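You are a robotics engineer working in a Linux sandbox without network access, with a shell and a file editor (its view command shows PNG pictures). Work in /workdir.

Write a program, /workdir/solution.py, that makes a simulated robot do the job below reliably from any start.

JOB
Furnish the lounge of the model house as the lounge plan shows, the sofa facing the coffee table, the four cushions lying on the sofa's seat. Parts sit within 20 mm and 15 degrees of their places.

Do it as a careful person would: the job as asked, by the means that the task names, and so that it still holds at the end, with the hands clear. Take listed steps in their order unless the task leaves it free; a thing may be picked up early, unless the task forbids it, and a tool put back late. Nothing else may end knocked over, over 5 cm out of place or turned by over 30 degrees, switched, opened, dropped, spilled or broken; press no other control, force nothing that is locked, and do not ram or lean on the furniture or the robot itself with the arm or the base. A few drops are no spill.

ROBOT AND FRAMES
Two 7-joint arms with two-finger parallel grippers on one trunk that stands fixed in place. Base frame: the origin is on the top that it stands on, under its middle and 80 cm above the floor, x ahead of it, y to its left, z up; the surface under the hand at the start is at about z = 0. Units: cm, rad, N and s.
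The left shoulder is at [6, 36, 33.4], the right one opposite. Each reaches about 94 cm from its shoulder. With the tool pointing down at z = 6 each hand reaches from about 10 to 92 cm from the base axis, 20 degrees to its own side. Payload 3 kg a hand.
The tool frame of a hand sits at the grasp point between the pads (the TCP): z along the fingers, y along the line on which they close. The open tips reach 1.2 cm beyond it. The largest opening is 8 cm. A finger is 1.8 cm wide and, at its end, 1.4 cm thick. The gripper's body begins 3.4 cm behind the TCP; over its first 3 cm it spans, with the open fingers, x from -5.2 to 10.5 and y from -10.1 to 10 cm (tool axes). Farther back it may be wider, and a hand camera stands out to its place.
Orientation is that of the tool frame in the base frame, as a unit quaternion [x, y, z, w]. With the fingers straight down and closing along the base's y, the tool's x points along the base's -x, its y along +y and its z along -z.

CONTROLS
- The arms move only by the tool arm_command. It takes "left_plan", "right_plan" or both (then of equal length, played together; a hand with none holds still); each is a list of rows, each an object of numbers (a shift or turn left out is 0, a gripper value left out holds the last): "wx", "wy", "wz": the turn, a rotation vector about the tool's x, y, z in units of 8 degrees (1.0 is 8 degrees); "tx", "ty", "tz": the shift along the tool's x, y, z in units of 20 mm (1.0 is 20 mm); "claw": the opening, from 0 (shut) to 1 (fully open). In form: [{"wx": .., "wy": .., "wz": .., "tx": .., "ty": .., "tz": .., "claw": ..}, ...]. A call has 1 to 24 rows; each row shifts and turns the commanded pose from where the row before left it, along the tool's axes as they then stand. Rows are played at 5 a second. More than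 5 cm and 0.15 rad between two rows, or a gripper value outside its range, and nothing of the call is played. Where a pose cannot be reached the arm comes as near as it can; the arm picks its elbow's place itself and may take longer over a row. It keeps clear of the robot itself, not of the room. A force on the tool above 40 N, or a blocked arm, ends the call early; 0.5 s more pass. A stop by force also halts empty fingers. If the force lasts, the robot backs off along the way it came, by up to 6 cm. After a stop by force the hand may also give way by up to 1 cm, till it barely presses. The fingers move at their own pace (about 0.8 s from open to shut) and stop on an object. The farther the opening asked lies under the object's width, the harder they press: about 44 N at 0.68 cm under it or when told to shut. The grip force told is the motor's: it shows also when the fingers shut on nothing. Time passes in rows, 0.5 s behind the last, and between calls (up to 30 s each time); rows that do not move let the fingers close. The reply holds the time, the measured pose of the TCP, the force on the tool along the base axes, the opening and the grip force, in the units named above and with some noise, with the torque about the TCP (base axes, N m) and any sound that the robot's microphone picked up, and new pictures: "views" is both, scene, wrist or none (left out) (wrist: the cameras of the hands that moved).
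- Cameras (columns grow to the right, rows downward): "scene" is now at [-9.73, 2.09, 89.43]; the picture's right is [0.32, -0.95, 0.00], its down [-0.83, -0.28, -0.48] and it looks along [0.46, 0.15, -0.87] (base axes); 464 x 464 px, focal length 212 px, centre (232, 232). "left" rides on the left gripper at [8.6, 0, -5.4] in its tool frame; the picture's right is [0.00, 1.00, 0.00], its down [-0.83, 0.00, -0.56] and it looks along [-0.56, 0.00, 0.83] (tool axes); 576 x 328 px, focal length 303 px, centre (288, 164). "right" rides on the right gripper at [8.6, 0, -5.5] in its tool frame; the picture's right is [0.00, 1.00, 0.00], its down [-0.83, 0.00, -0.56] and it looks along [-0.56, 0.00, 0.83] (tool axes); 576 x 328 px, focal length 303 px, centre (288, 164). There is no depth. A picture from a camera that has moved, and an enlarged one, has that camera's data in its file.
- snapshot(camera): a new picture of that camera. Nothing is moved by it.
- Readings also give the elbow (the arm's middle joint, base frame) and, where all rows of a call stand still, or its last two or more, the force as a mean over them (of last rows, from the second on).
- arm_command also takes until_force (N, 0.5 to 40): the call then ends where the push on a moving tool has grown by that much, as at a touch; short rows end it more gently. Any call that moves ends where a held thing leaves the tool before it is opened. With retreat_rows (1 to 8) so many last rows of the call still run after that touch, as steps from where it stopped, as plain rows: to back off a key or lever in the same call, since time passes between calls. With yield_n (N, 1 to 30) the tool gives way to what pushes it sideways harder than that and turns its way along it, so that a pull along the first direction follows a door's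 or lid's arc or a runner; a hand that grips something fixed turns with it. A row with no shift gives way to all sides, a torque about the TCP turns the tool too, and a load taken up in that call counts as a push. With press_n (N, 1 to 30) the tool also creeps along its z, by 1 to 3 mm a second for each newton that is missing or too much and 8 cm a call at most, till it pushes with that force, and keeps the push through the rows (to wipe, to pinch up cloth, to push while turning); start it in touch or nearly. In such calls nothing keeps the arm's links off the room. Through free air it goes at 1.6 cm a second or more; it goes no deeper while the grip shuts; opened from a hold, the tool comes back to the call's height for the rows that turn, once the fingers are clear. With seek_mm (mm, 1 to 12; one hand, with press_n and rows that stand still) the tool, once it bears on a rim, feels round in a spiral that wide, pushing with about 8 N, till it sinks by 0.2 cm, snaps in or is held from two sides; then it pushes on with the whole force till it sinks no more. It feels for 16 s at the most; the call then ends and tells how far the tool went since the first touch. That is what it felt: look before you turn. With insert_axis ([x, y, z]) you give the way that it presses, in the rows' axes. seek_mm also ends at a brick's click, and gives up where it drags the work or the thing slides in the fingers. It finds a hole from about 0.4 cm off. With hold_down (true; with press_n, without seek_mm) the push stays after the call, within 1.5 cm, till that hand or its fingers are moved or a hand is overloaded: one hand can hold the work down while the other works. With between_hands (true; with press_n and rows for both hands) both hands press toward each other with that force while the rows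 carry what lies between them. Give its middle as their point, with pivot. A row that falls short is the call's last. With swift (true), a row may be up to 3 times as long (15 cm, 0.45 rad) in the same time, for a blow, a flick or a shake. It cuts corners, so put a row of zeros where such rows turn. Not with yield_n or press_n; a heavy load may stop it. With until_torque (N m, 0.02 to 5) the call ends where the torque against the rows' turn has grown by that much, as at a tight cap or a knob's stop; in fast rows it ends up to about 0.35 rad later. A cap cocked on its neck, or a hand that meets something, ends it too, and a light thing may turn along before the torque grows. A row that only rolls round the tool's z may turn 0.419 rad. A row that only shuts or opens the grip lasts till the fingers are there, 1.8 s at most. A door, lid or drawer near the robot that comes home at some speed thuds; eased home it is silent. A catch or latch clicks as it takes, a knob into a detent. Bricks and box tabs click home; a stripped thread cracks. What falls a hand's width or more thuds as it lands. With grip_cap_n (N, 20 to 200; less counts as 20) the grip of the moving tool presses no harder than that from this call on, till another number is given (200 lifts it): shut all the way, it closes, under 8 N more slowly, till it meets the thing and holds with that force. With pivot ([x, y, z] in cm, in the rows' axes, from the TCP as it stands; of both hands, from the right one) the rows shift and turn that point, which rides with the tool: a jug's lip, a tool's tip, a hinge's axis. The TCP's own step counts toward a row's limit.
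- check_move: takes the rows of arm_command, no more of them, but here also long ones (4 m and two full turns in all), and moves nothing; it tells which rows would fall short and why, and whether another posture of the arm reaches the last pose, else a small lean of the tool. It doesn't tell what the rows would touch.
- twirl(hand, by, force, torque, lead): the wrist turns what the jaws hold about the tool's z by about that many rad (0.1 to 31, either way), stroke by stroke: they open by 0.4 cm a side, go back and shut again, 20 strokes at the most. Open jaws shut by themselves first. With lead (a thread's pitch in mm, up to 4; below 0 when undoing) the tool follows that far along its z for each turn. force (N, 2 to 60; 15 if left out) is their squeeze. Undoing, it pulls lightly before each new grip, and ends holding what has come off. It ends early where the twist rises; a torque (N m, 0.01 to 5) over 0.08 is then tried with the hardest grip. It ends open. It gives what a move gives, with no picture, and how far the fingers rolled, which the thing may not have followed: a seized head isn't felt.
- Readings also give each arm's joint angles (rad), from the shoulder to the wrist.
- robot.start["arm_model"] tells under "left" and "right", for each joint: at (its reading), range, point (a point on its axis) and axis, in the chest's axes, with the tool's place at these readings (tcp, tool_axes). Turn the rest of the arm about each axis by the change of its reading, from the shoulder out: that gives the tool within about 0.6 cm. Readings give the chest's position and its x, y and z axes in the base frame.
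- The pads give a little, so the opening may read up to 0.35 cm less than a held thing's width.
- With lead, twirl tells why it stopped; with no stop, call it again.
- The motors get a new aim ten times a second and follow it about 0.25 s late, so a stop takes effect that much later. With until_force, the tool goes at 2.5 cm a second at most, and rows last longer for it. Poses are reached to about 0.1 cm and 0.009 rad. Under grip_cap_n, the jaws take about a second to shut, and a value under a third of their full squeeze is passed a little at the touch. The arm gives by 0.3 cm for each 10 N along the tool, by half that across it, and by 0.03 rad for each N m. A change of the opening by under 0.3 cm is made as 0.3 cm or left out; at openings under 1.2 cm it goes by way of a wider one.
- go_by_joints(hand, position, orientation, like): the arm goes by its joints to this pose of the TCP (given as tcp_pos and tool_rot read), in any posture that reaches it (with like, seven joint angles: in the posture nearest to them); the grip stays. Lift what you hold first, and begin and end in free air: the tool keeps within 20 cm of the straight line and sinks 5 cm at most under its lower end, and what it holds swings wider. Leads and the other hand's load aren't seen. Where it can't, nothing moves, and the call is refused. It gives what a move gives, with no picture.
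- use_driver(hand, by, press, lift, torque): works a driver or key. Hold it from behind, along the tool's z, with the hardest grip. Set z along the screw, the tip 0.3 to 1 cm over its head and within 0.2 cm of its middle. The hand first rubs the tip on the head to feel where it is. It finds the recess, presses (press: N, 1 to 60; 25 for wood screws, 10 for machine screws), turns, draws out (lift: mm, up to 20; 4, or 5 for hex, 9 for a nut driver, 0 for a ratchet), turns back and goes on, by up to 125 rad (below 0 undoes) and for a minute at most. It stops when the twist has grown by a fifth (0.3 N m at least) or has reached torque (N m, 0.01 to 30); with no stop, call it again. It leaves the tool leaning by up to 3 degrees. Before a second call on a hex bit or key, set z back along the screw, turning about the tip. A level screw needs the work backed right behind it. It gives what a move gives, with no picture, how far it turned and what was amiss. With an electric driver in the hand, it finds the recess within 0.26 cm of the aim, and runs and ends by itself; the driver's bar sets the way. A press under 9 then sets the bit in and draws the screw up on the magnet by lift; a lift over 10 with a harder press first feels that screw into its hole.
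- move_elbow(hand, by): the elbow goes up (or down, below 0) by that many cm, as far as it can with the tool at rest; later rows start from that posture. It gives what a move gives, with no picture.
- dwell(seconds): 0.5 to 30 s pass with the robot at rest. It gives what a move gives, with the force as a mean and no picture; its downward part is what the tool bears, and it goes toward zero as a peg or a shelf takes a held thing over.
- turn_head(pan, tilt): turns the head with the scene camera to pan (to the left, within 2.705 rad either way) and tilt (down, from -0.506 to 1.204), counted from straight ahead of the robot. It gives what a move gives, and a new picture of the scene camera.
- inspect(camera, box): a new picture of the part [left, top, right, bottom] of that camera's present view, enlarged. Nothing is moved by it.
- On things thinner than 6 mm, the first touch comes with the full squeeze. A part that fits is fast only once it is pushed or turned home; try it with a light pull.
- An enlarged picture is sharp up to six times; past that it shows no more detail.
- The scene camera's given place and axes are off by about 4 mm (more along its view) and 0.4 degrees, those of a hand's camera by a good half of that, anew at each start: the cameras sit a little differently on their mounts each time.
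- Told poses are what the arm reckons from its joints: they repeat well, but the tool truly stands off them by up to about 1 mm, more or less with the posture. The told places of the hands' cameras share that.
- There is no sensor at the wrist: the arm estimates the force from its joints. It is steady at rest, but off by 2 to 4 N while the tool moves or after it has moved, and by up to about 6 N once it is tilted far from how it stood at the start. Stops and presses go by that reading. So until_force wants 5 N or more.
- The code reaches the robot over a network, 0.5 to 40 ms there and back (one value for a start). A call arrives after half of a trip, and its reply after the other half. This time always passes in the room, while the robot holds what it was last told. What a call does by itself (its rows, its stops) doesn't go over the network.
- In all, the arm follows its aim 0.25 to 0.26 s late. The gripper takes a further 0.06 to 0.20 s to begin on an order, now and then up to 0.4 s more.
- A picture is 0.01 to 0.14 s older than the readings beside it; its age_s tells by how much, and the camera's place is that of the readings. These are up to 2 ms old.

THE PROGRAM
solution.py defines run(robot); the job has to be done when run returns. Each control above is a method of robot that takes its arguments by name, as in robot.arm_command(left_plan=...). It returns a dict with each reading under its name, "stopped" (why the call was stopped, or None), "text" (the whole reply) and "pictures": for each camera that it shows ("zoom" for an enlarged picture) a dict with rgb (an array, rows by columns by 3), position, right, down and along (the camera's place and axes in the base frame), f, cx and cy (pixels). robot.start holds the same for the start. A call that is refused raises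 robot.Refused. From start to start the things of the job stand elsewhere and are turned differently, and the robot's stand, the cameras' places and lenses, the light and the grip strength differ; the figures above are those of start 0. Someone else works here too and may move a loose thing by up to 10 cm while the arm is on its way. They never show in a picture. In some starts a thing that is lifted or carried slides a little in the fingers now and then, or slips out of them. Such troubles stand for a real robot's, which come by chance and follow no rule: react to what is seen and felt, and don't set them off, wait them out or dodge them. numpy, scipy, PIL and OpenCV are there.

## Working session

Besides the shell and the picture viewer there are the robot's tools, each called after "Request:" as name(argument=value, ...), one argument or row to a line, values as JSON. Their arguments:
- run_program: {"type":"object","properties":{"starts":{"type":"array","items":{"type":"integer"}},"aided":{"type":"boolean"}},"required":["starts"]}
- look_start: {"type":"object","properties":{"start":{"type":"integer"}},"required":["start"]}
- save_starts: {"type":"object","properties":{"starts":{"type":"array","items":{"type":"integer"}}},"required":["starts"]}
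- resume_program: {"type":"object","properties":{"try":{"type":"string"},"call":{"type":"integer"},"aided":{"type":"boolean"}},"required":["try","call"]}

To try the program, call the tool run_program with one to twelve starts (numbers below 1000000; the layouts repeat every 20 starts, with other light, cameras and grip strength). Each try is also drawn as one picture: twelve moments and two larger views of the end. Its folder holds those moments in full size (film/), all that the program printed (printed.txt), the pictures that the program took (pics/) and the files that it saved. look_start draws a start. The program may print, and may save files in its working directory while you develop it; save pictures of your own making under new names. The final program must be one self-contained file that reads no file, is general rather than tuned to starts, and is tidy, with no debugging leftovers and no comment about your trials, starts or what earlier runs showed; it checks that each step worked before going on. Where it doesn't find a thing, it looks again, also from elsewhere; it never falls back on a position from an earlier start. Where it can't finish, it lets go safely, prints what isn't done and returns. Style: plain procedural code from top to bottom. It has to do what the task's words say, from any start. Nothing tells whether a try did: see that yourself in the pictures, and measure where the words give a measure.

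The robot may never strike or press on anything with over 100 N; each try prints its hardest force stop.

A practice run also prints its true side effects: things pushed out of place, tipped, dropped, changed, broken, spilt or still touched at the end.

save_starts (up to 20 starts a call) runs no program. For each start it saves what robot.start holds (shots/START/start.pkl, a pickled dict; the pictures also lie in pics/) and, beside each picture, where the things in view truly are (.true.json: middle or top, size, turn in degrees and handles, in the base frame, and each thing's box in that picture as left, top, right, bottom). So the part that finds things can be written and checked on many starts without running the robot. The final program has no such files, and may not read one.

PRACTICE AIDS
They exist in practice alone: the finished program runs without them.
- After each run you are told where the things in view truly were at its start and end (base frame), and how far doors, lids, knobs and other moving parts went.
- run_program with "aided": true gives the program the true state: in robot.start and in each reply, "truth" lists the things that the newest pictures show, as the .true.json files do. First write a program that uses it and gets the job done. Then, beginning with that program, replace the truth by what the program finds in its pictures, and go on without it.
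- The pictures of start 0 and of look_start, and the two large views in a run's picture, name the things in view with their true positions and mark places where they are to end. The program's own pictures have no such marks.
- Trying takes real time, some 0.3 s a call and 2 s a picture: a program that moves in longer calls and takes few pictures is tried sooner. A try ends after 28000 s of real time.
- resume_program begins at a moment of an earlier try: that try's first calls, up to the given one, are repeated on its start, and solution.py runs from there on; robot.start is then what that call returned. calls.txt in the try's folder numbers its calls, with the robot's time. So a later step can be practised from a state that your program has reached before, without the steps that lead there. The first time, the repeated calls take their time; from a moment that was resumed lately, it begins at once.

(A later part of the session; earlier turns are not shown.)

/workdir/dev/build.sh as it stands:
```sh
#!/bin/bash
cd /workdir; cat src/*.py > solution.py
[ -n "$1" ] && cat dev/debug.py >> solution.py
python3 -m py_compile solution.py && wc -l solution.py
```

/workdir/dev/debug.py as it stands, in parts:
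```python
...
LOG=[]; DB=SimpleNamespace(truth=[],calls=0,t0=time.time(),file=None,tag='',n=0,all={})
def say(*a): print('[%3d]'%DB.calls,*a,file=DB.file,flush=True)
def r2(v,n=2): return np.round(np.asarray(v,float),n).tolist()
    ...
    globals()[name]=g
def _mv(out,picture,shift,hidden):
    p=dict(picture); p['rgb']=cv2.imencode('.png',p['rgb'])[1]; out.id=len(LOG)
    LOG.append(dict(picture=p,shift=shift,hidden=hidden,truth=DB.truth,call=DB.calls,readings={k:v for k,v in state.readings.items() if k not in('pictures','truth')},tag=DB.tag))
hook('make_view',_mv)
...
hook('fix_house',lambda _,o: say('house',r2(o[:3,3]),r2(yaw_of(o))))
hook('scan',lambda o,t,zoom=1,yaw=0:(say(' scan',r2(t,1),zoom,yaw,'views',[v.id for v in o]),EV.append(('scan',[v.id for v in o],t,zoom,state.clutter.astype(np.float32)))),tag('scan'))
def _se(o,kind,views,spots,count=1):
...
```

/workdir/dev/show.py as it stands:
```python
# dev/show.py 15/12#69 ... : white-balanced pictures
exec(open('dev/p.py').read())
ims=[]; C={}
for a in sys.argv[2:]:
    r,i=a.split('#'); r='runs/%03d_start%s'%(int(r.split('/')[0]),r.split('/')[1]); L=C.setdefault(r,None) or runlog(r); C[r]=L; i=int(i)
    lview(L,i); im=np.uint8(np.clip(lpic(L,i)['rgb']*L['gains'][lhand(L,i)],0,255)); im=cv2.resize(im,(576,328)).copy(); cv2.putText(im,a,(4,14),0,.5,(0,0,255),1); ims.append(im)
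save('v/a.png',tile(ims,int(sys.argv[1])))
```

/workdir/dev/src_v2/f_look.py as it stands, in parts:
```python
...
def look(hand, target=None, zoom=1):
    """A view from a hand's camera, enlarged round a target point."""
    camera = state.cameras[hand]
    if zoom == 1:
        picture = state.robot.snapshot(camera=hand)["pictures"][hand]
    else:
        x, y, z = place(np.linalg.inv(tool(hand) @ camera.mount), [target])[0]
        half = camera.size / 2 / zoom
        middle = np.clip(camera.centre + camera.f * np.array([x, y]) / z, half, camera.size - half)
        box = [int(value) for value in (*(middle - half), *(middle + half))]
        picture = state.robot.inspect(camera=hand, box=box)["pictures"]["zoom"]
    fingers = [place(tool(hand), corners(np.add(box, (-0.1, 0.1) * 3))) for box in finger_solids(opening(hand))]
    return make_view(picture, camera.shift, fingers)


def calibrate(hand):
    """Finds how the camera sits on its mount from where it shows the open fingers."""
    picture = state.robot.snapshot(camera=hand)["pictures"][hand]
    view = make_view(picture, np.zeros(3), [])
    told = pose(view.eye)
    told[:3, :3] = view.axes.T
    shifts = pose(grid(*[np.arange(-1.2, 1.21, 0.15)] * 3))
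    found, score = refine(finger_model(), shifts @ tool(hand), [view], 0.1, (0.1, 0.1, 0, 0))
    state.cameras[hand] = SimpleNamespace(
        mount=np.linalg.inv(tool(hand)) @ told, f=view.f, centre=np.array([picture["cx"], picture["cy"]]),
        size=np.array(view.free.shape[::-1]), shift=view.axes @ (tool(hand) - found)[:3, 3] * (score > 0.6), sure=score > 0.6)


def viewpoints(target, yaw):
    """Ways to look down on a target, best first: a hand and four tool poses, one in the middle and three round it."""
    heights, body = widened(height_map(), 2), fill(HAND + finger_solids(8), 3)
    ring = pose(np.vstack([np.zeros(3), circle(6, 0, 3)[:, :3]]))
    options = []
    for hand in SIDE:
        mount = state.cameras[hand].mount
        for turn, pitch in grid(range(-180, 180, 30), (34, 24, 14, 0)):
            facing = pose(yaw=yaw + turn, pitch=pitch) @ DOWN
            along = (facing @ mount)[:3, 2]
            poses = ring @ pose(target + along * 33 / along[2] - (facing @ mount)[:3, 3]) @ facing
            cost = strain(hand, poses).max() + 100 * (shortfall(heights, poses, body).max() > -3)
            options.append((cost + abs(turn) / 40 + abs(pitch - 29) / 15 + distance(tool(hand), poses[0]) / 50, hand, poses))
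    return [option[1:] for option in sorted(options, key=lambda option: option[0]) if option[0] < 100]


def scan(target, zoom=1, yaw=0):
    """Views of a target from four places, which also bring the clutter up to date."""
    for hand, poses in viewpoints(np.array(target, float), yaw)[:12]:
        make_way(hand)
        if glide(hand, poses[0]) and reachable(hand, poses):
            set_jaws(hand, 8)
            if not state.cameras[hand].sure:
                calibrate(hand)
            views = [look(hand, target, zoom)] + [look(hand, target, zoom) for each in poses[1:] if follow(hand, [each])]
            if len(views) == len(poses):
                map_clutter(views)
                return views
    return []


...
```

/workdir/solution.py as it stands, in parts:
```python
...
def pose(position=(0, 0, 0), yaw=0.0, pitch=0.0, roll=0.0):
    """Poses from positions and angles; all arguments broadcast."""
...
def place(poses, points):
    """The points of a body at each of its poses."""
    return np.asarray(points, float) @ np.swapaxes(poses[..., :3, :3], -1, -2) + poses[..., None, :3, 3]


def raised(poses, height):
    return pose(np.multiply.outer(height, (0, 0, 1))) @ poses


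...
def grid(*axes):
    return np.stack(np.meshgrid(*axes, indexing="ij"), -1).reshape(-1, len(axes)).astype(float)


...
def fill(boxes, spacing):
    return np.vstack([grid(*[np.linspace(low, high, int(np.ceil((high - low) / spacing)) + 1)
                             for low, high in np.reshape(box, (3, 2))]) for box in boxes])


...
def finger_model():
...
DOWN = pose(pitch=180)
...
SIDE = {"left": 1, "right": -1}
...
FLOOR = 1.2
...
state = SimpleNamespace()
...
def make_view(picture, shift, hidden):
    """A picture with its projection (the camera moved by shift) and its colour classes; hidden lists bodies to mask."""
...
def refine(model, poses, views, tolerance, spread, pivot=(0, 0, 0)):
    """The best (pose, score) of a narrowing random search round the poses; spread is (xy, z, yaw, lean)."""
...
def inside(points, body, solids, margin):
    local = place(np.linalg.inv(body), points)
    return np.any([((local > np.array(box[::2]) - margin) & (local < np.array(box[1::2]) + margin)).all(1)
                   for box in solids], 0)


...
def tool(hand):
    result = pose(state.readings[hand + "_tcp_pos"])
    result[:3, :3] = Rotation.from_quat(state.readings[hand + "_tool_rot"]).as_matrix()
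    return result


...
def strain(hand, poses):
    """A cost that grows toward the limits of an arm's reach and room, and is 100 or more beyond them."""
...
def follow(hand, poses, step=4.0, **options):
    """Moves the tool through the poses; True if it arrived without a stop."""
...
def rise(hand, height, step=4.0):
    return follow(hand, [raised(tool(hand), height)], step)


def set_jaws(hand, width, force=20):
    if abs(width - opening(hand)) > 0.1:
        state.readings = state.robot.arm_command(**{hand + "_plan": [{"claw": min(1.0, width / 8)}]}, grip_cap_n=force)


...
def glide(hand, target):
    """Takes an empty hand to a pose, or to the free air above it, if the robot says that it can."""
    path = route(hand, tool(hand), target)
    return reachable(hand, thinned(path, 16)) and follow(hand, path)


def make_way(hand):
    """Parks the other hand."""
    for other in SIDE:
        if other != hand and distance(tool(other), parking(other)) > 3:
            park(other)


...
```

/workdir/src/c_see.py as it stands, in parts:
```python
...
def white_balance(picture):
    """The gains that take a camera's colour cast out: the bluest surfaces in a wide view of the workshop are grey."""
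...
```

View /workdir/v/a.png

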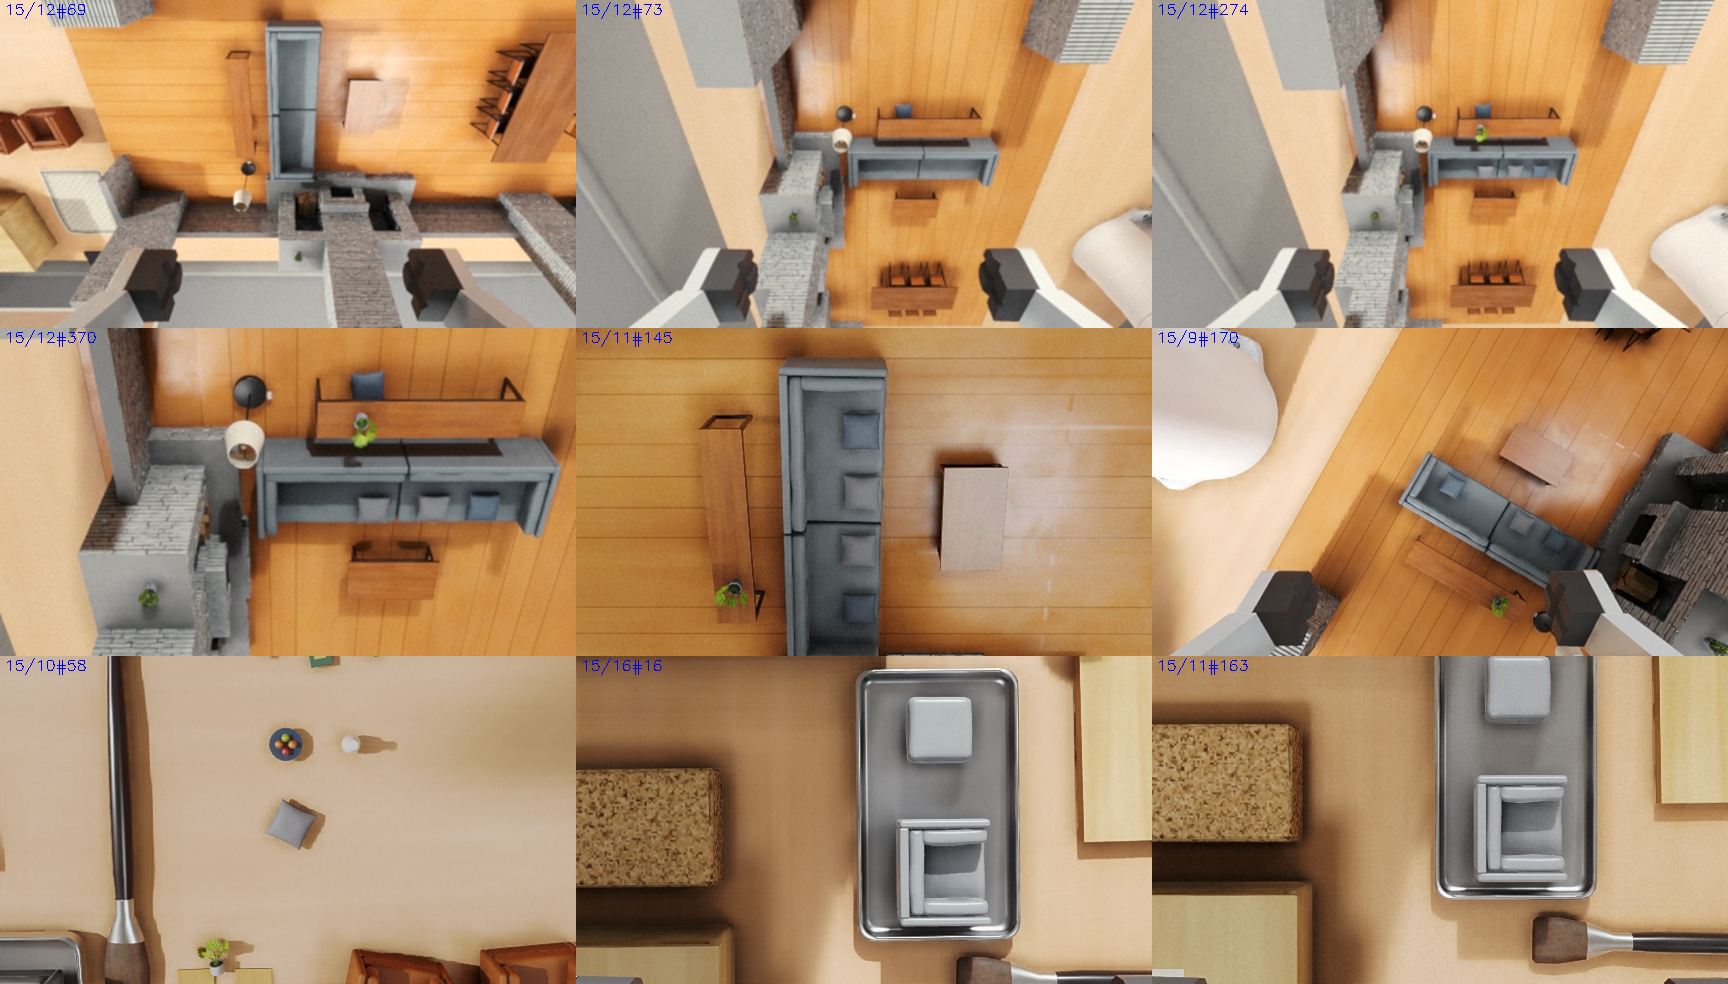

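```bash
cd /workdir && python3 - <<'E'
def sub(f,a,b):
    s=open(f).read(); assert s.count(a)==1,(f,a,s.count(a)); open(f,'w').write(s.replace(a,b))
f='src/f_look.py'
sub(f,'return make_view(picture, camera.shift, fingers)','return make_view(picture, camera, fingers)')
s=open(f).read(); a=s.index('def calibrate('); b=s.index('def viewpoints(')
s=s[:a]+'''def calibrate(hand):
    """Finds how the camera sits on its mount from where it shows the open fingers, and at first its colour cast."""
    picture = state.robot.snapshot(camera=hand)["pictures"][hand]
    told = pose(picture["position"])
    told[:3, :3] = np.transpose([picture["right"], picture["down"], picture["along"]])
    camera = state.cameras[hand] = SimpleNamespace(
        mount=np.linalg.inv(tool(hand)) @ told, f=picture["f"], centre=np.array([picture["cx"], picture["cy"]]),
        size=np.array(picture["rgb"].shape[1::-1]), shift=np.zeros(3),
        gains=state.cameras[hand].gains if hand in state.cameras else white_balance(picture))
    shifts = pose(grid(*[np.arange(-1.2, 1.21, 0.15)] * 3))
    found, score = refine(finger_model(), shifts @ tool(hand), [make_view(picture, camera, [])], 0.1, (0.1, 0.1, 0, 0))
    camera.sure = score > 0.6
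    if camera.sure:
        camera.shift = (tool(hand) - found)[:3, 3] @ told[:3, :3]


'''+s[b:]
s=s.replace('def viewpoints(target, yaw):','def viewpoints(target, yaw, slant):').replace('abs(pitch - 29) / 15','abs(pitch + slant - 29) / 15').replace('def scan(target, zoom=1, yaw=0):','def scan(target, zoom=1, yaw=0, slant=0):').replace('viewpoints(np.array(target, float), yaw)','viewpoints(np.array(target, float), yaw, slant)').replace('(34, 24, 14, 0)','(34, 24, 14, 4, -6)')
open(f,'w').write(s)
f='dev/debug.py'
sub(f,'def _mv(out,picture,shift,hidden):','def _mv(out,picture,camera,hidden):')
sub(f,'shift=shift,','shift=camera.shift,')
sub(f,"lambda o,t,zoom=1,yaw=0:(say(' scan',r2(t,1),zoom,yaw,","lambda o,t,zoom=1,yaw=0,slant=0:(say(' scan',r2(t,1),round(zoom,1),yaw,")
E
cat > dev/topple.py <<'E'
def survey(yaw):
    T={}
    for target in place(state.house, [(4, -49, 0), (-8,-49,0), (-20, -49, 0)]):
        scan(target)
        for e in LOG[-4:]:
            for t in e['truth']:
                if 'size' in t and t['name']!='model house': T[t['name'],tuple(np.round(t['centre']))]=t
    DB.T=list(T.values())
def furnish():
    pts=np.vstack([place(pose(t['centre'],t['yaw']),fill([(-t['size'][0]/2,t['size'][0]/2,-t['size'][1]/2,t['size'][1]/2,0,0)],.5)) for t in DB.T]+[place(state.house,fill([(-20,20,-36,-30,0,0)],.5))])
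    for name,z,L,rad,push in (('miniature floor lamp',7.6,10,1.1,4.5),('miniature console table',4.3,5,1.2,3.4),('miniature potted palm',2.7,3,1.0,1.8)):
        t=[t for t in DB.T if t['name']==name][0]; c=np.array([*t['centre'][:2],0]); 
        angs=np.array([t['yaw'],t['yaw']+180]) if 'console' in name else np.arange(0,360,15)
        own=inside(pts*(1,1,0),pose(c,t['yaw']),[(-t['size'][0]/2,t['size'][0]/2,-t['size'][1]/2,t['size'][1]/2,-1,1)],.1)
        tree=cKDTree(pts[~own][:,:2])
        wide=6 if 'console' in name else 0.5
        a=max(angs,key=lambda a:min(tree.query(place(pose(c,a),fill([(2,L,-wide,wide,0,0)],.5))[:,:2])[0].min(),4)+.3*min(tree.query(place(pose(c,a),[(-rad-1.5,0,0)])[:,:2])[0].min(),3))
        opts=[(strain(h,P[None])[0],h,P) for h in SIDE for k in (0,180) for P in [pose(place(pose(c,a),[(-rad-1.4,0,z)])[0],a+k)@DOWN]]
        _,h,P=min(opts,key=lambda o:o[0]); make_way(h); glide(h,raised(P,10)); set_jaws(h,0); follow(h,[raised(P,10),P],1.0,until_force=9)
        d=place(pose(yaw=a),[(1,0,0)])[0]
        follow(h,[pose(d*(push+.5))@P],0.5,until_force=10); rise(h,14); set_jaws(h,8)
        m=c+d*L/2
        scan(m,1,0); scan(m,2,0); scan(m,2,60,25)
        say(name,[(t['centre'],t['tilt'],t['yaw']) for t in DB.truth if t['name']==name])
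    h='left'; make_way(h)
    if DB.tips:
      for pitch in (0,12,24,36,48,-24,-40):
        P=pose(place(state.house,[(-8,-15,FLOOR+2.6)])[0],0,pitch)@DOWN
        glide(h,raised(P,3)); set_jaws(h,2.9); follow(h,[P],1); follow(h,[raised(P,-1.6)],0.08,until_force=6)
        say('tip',pitch,'z',r2(tool(h)[2,3]-FLOOR),'model %.2f'%(1.2*np.cos(np.radians(pitch))+.9*abs(np.sin(np.radians(pitch)))),state.readings[h+'_contact_force']); rise(h,4)
DB.tips=True
E
dev/build.sh debug && cat dev/topple.py >> solution.py
```

```text
1108 solution.py
```

Request:
run_program(
  starts=[2,5,3],
  aided=true,
)

```text
start 2: the program ran to its end; ended at 266 s after 201 calls; force stops 0; side effects: none; picture: runs/016_start2/film.png
truly, at the start (base frame, cm): miniature grey sofa middle [30.0, 28.0, 3.2], turned 0.0 degrees; miniature cushion middle [47.5, -31.6, 0.6], turned -167.0 degrees; miniature console table middle [36.8, -12.8, 1.9], turned -91.0 degrees; miniature floor lamp middle [54.4, -26.4, 4.2], turned 108.0 degrees; miniature coffee table middle [39.8, -26.2, 1.1], turned -121.0 degrees; model house middle [45.0, 26.0, 20.6], turned -90.0 degrees; miniature armchair middle [48.0, -24.5, 1.8], turned -10.0 degrees; keep box lid middle [65.5, -35.0, 5.9], turned to -0.0 degrees (shut 0.0, open 105.0); miniature armchair middle [47.5, -16.5, 1.8], turned 5.0 degrees; floor veneer strip middle [52.0, -32.5, 0.1], turned 0.0 degrees; floor veneer strip middle [52.0, -35.7, 0.1], turned 2.0 degrees; soft dusting brush middle [37.5, -39.6, 0.5], turned -1.0 degrees; resin armchair print middle [48.5, -46.1, 2.2], turned 0.0 degrees; wooden keep box middle [66.0, -35.0, 2.8], turned -90.0 degrees; miniature rug middle [62.4, -18.8, 0.1], its own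 corners [[55.4, -13.4, 0.1], [55.3, -23.2, 0.1], [69.2, -24.0, 0.1], [69.3, -14.2, 0.1]], 100% lying open
truly, at the end (base frame, cm): miniature grey sofa middle [32.7, 26.5, 3.2], turned 3.0 degrees; miniature cushion middle [33.0, -21.3, 0.4], turned 72.0 degrees; miniature cushion middle [47.5, -31.6, 0.6], turned -167.0 degrees; miniature cushion middle [27.3, -19.8, 0.4], turned -59.0 degrees; miniature cushion middle [20.1, -20.0, 0.4], turned -11.0 degrees; miniature console table middle [29.5, -13.9, 1.9], turned -93.0 degrees; miniature potted palm middle [20.0, -13.8, 0.7], turned -37.0 degrees; miniature floor lamp middle [56.9, -21.4, 1.1], turned 152.0 degrees; miniature coffee table middle [39.8, -26.2, 1.1], turned -121.0 degrees; curing box door middle [51.0, -69.6, 15.2], turned to 0.0 degrees (shut 0.0, open 115.0); engraver hood middle [38.9, 93.0, 26.3], turned to -0.0 degrees (shut 0.0, open 135.0); grey paint pot lid middle [39.5, -65.0, 5.4], turned -90.0 degrees; right work clamp middle [46.8, 84.8, 12.0], turned to 90.0 degrees (shut 0.0, open 90.0)
truly, parts that move: keep box lid turns from 0 (shut) to 105 (open) degrees: -0 at the start, -0 to -0 on the way, -0 at the end; engraver hood turns from 0 (shut) to 135 (open) degrees: -0 at the start, -0 to -0 on the way, -0 at the end; right work clamp turns from 0 (shut) to 90 (open) degrees: 90 at the start, 90 to 90 on the way, 90 at the end; curing box door turns from 0 (shut) to 115 (open) degrees: 0 at the start, 0 to 0 on the way, 0 at the end; miniature lamp switch slides from 0 (shut) to 4 (open) mm: 0 at the start, 0 to 0 on the way, 0 at the end
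Not done: lamp, sofa, coffee table, console, back blue cushion, back grey cushion, front grey cushion, front blue cushion, palm

start 5: the program ran to its end; ended at 274 s after 209 calls; force stops 0; side effects: none; picture: runs/016_start5/film.png
truly, at the start (base frame, cm): miniature grey sofa middle [30.0, 28.0, 3.2], turned 0.0 degrees; miniature console table middle [33.2, -13.3, 1.9], turned -94.0 degrees; miniature floor lamp middle [32.5, -34.2, 4.2], turned -7.0 degrees; miniature coffee table middle [37.7, -20.0, 1.1], turned -72.0 degrees; keep box lid middle [65.6, -35.0, 5.9], turned to -0.0 degrees (shut 0.0, open 105.0); wooden keep box middle [66.0, -35.0, 2.8], turned -90.0 degrees; floor veneer strip middle [52.0, -32.5, 0.1], turned 0.0 degrees; floor veneer strip middle [52.0, -35.7, 0.1], turned 2.0 degrees; miniature armchair middle [48.0, -24.5, 1.8], turned -10.0 degrees; model house middle [45.0, 26.0, 20.6], turned -90.0 degrees; resin armchair print middle [48.5, -46.1, 2.2], turned 0.0 degrees; miniature rug middle [62.4, -18.8, 0.1], its own corners [[55.4, -13.3, 0.1], [55.3, -23.2, 0.1], [69.2, -24.0, 0.1], [69.3, -14.2, 0.1]], 100% lying open; sanding block middle [66.0, -48.5, 1.5], turned 0.0 degrees; miniature armchair middle [47.5, -16.5, 1.8], turned 5.0 degrees; steel drip tray middle [48.5, -49.6, 0.6], turned -90.0 degrees; soft dusting brush middle [37.5, -39.6, 0.5], turned -1.0 degrees
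truly, at the end (base frame, cm): miniature grey sofa middle [30.0, 28.0, 3.2], turned 0.0 degrees; miniature cushion middle [27.7, -18.4, 0.4], turned -17.0 degrees; miniature cushion middle [22.3, -16.4, 0.4], turned -127.0 degrees; miniature cushion middle [39.4, -34.2, 0.4], turned -10.0 degrees; miniature cushion middle [23.2, -25.4, 0.4], turned 89.0 degrees; miniature console table middle [33.4, -7.6, 3.1], turned 91.0 degrees; miniature potted palm middle [29.4, -22.2, 0.7], turned -44.0 degrees; miniature floor lamp middle [38.7, -34.1, 1.1], turned 96.0 degrees; miniature coffee table middle [37.7, -20.0, 1.1], turned -72.0 degrees; curing box door middle [51.0, -69.6, 15.2], turned to 0.0 degrees (shut 0.0, open 115.0); engraver hood middle [38.9, 93.0, 26.3], turned to -0.0 degrees (shut 0.0, open 135.0); grey paint pot lid middle [39.5, -65.0, 5.4], turned -90.0 degrees
truly, parts that move: keep box lid turns from 0 (shut) to 105 (open) degrees: -0 at the start, -0 to -0 on the way, -0 at the end; engraver hood turns from 0 (shut) to 135 (open) degrees: -0 at the start, -0 to -0 on the way, -0 at the end; right work clamp turns from 0 (shut) to 90 (open) degrees: 90 at the start, 90 to 90 on the way, 90 at the end; curing box door turns from 0 (shut) to 115 (open) degrees: 0 at the start, 0 to 0 on the way, 0 at the end
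Not done: lamp, sofa, coffee table, console, back blue cushion, back grey cushion, front grey cushion, front blue cushion, palm

start 3: the program ran to its end; ended at 260 s after 204 calls; force stops 0; side effects: none; picture: runs/016_start3/film.png
truly, at the start (base frame, cm): miniature grey sofa middle [30.0, 58.0, 3.2], turned 0.0 degrees; miniature console table middle [35.3, 14.4, 1.9], turned -84.0 degrees; miniature floor lamp middle [30.5, -5.2, 4.2], turned 108.0 degrees; miniature coffee table middle [39.9, 5.1, 1.1], turned -80.0 degrees; miniature box tree middle [59.7, 46.3, 12.8], turned -90.0 degrees; model house middle [45.0, 56.0, 20.6], turned -90.0 degrees; keep box lid middle [65.6, -5.0, 5.9], turned to -0.0 degrees (shut 0.0, open 105.0); miniature log middle [58.9, 47.8, 4.7], turned -90.0 degrees; miniature log middle [59.0, 48.5, 4.4], turned -90.0 degrees; miniature log middle [58.7, 47.0, 4.4], turned -90.0 degrees; miniature log middle [58.7, 48.4, 3.5], turned -90.0 degrees; miniature log middle [58.9, 49.0, 3.4], turned -90.0 degrees; miniature dining chair middle [45.9, 70.9, 3.5], turned -91.0 degrees; miniature dining chair middle [42.4, 71.0, 3.5], turned -90.0 degrees; miniature dining chair middle [39.0, 70.8, 3.5], turned -90.0 degrees; miniature log middle [59.0, 46.5, 3.4], turned -90.0 degrees
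truly, at the end (base frame, cm): miniature grey sofa middle [30.0, 58.0, 3.2], turned 0.0 degrees; miniature cushion middle [37.2, -2.6, 0.4], turned -165.0 degrees; miniature cushion middle [20.4, 16.7, 0.4], turned -4.0 degrees; miniature cushion middle [24.2, 9.1, 0.4], turned 6.0 degrees; miniature cushion middle [20.4, 12.1, 0.4], turned 97.0 degrees; miniature console table middle [35.9, 7.8, 1.9], turned 102.0 degrees; miniature potted palm middle [18.8, 5.9, 0.6], turned -18.0 degrees; miniature floor lamp middle [34.3, -9.2, 1.3], turned 49.0 degrees; miniature coffee table middle [39.9, 5.0, 1.1], turned -81.0 degrees; curing box door middle [51.0, -39.6, 15.2], turned to 0.0 degrees (shut 0.0, open 115.0); miniature dining table middle [42.8, 74.4, 3.4], turned -90.0 degrees
truly, parts that move: keep box lid turns from 0 (shut) to 105 (open) degrees: -0 at the start, -0 to -0 on the way, -0 at the end; curing box door turns from 0 (shut) to 115 (open) degrees: 0 at the start, 0 to 0 on the way, 0 at the end
Not done: lamp, sofa, coffee table, console, back blue cushion, back grey cushion, front grey cushion, front blue cushion, palm
```

```bash
cd /workdir && grep -h "miniature\|tip\|scan\|STOP" runs/016_start{2,5,3}/log.txt | grep -v "as much as" | cut -c1-150 | awk '/scan/{printf "%s ",$(NF-3); next}{print}'; python3 dev/show.py 3 16/2#20 16/2#24 16/2#32 16/2#44 16/2#48 16/5#20 16/5#24 16/5#32 16/5#36 16/5#48 16/3#24 16/3#36
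```

```text
[4, [8, [12, [16, [20, [24, [ 78] miniature floor lamp [([56.9, -21.4, 1.1], 89, 152.0)]
[28, [32, [36, [118] miniature console table [([29.5, -13.9, 1.9], 0, -93.0)]
[40, [44, [48, [158] miniature potted palm [([20.0, -13.8, 0.7], 71, -37.0)]
[164] tip 0 z 1.28 model 1.20 [-0.5, 0.8, 0.9]
[169] tip 12 z 1.43 model 1.36 [-1.1, -2.1, -0.6]
[174] tip 24 z 1.53 model 1.46 [-0.8, -0.7, 0.7]
[179] tip 36 z 1.57 model 1.50 [-0.1, -2.1, 2.5]
[184] tip 48 z 1.53 model 1.47 [-0.5, -0.6, 0.2]
[189] tip -24 z 1.53 model 1.46 [-1.5, -0.5, -1.1]
[194] tip -40 z 4.37 model 1.50 [-2.3, 0.1, 0.9]
[4, [8, [12, [16, [20, [24, [ 86] miniature floor lamp [([38.7, -34.1, 1.1], 90, 96.0)]
[28, [32, [36, [126] miniature console table [([33.4, -7.6, 3.1], 180, 91.0)]
[40, [44, [48, [167] miniature potted palm [([29.4, -22.2, 0.7], 77, -44.0)]
[173] tip 0 z 1.27 model 1.20 [-0.8, -0.3, 0.4]
[178] tip 12 z 1.39 model 1.36 [0.0, -0.7, 1.0]
[183] tip 24 z 1.5 model 1.46 [-0.2, 0.8, 0.5]
[188] tip 36 z 1.53 model 1.50 [-0.5, 1.2, -0.1]
[193] tip 48 z 1.5 model 1.47 [-2.2, 1.7, 0.1]
[198] tip -24 z 1.55 model 1.46 [1.4, -0.8, 0.4]
[203] tip -40 z 2.48 model 1.50 [1.6, 0.2, 2.2]
[4, [8, [12, [16, [20, [24, [ 80] miniature floor lamp [([34.3, -9.2, 1.3], 88, 49.0)]
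[28, [32, [36, [117] miniature console table [([35.9, 7.8, 1.9], 180, 102.0)]
[40, [44, [48, [156] miniature potted palm [([18.8, 5.9, 0.6], 74, -18.0)]
[165] tip 0 z 1.27 model 1.20 [0.5, -0.2, 0.9]
[170] tip 12 z 1.42 model 1.36 [1.5, 0.0, 3.0]
[175] tip 24 z 1.51 model 1.46 [-0.5, 0.4, 1.1]
[180] tip 36 z 1.54 model 1.50 [0.0, -0.5, 0.9]
[185] tip 48 z 1.5 model 1.47 [0.4, 0.3, 1.5]
[190] tip -24 z 1.52 model 1.46 [0.0, 1.3, 2.5]
[195] tip -40 z 3.54 model 1.50 [-1.1, 0.5, 1.4]
```

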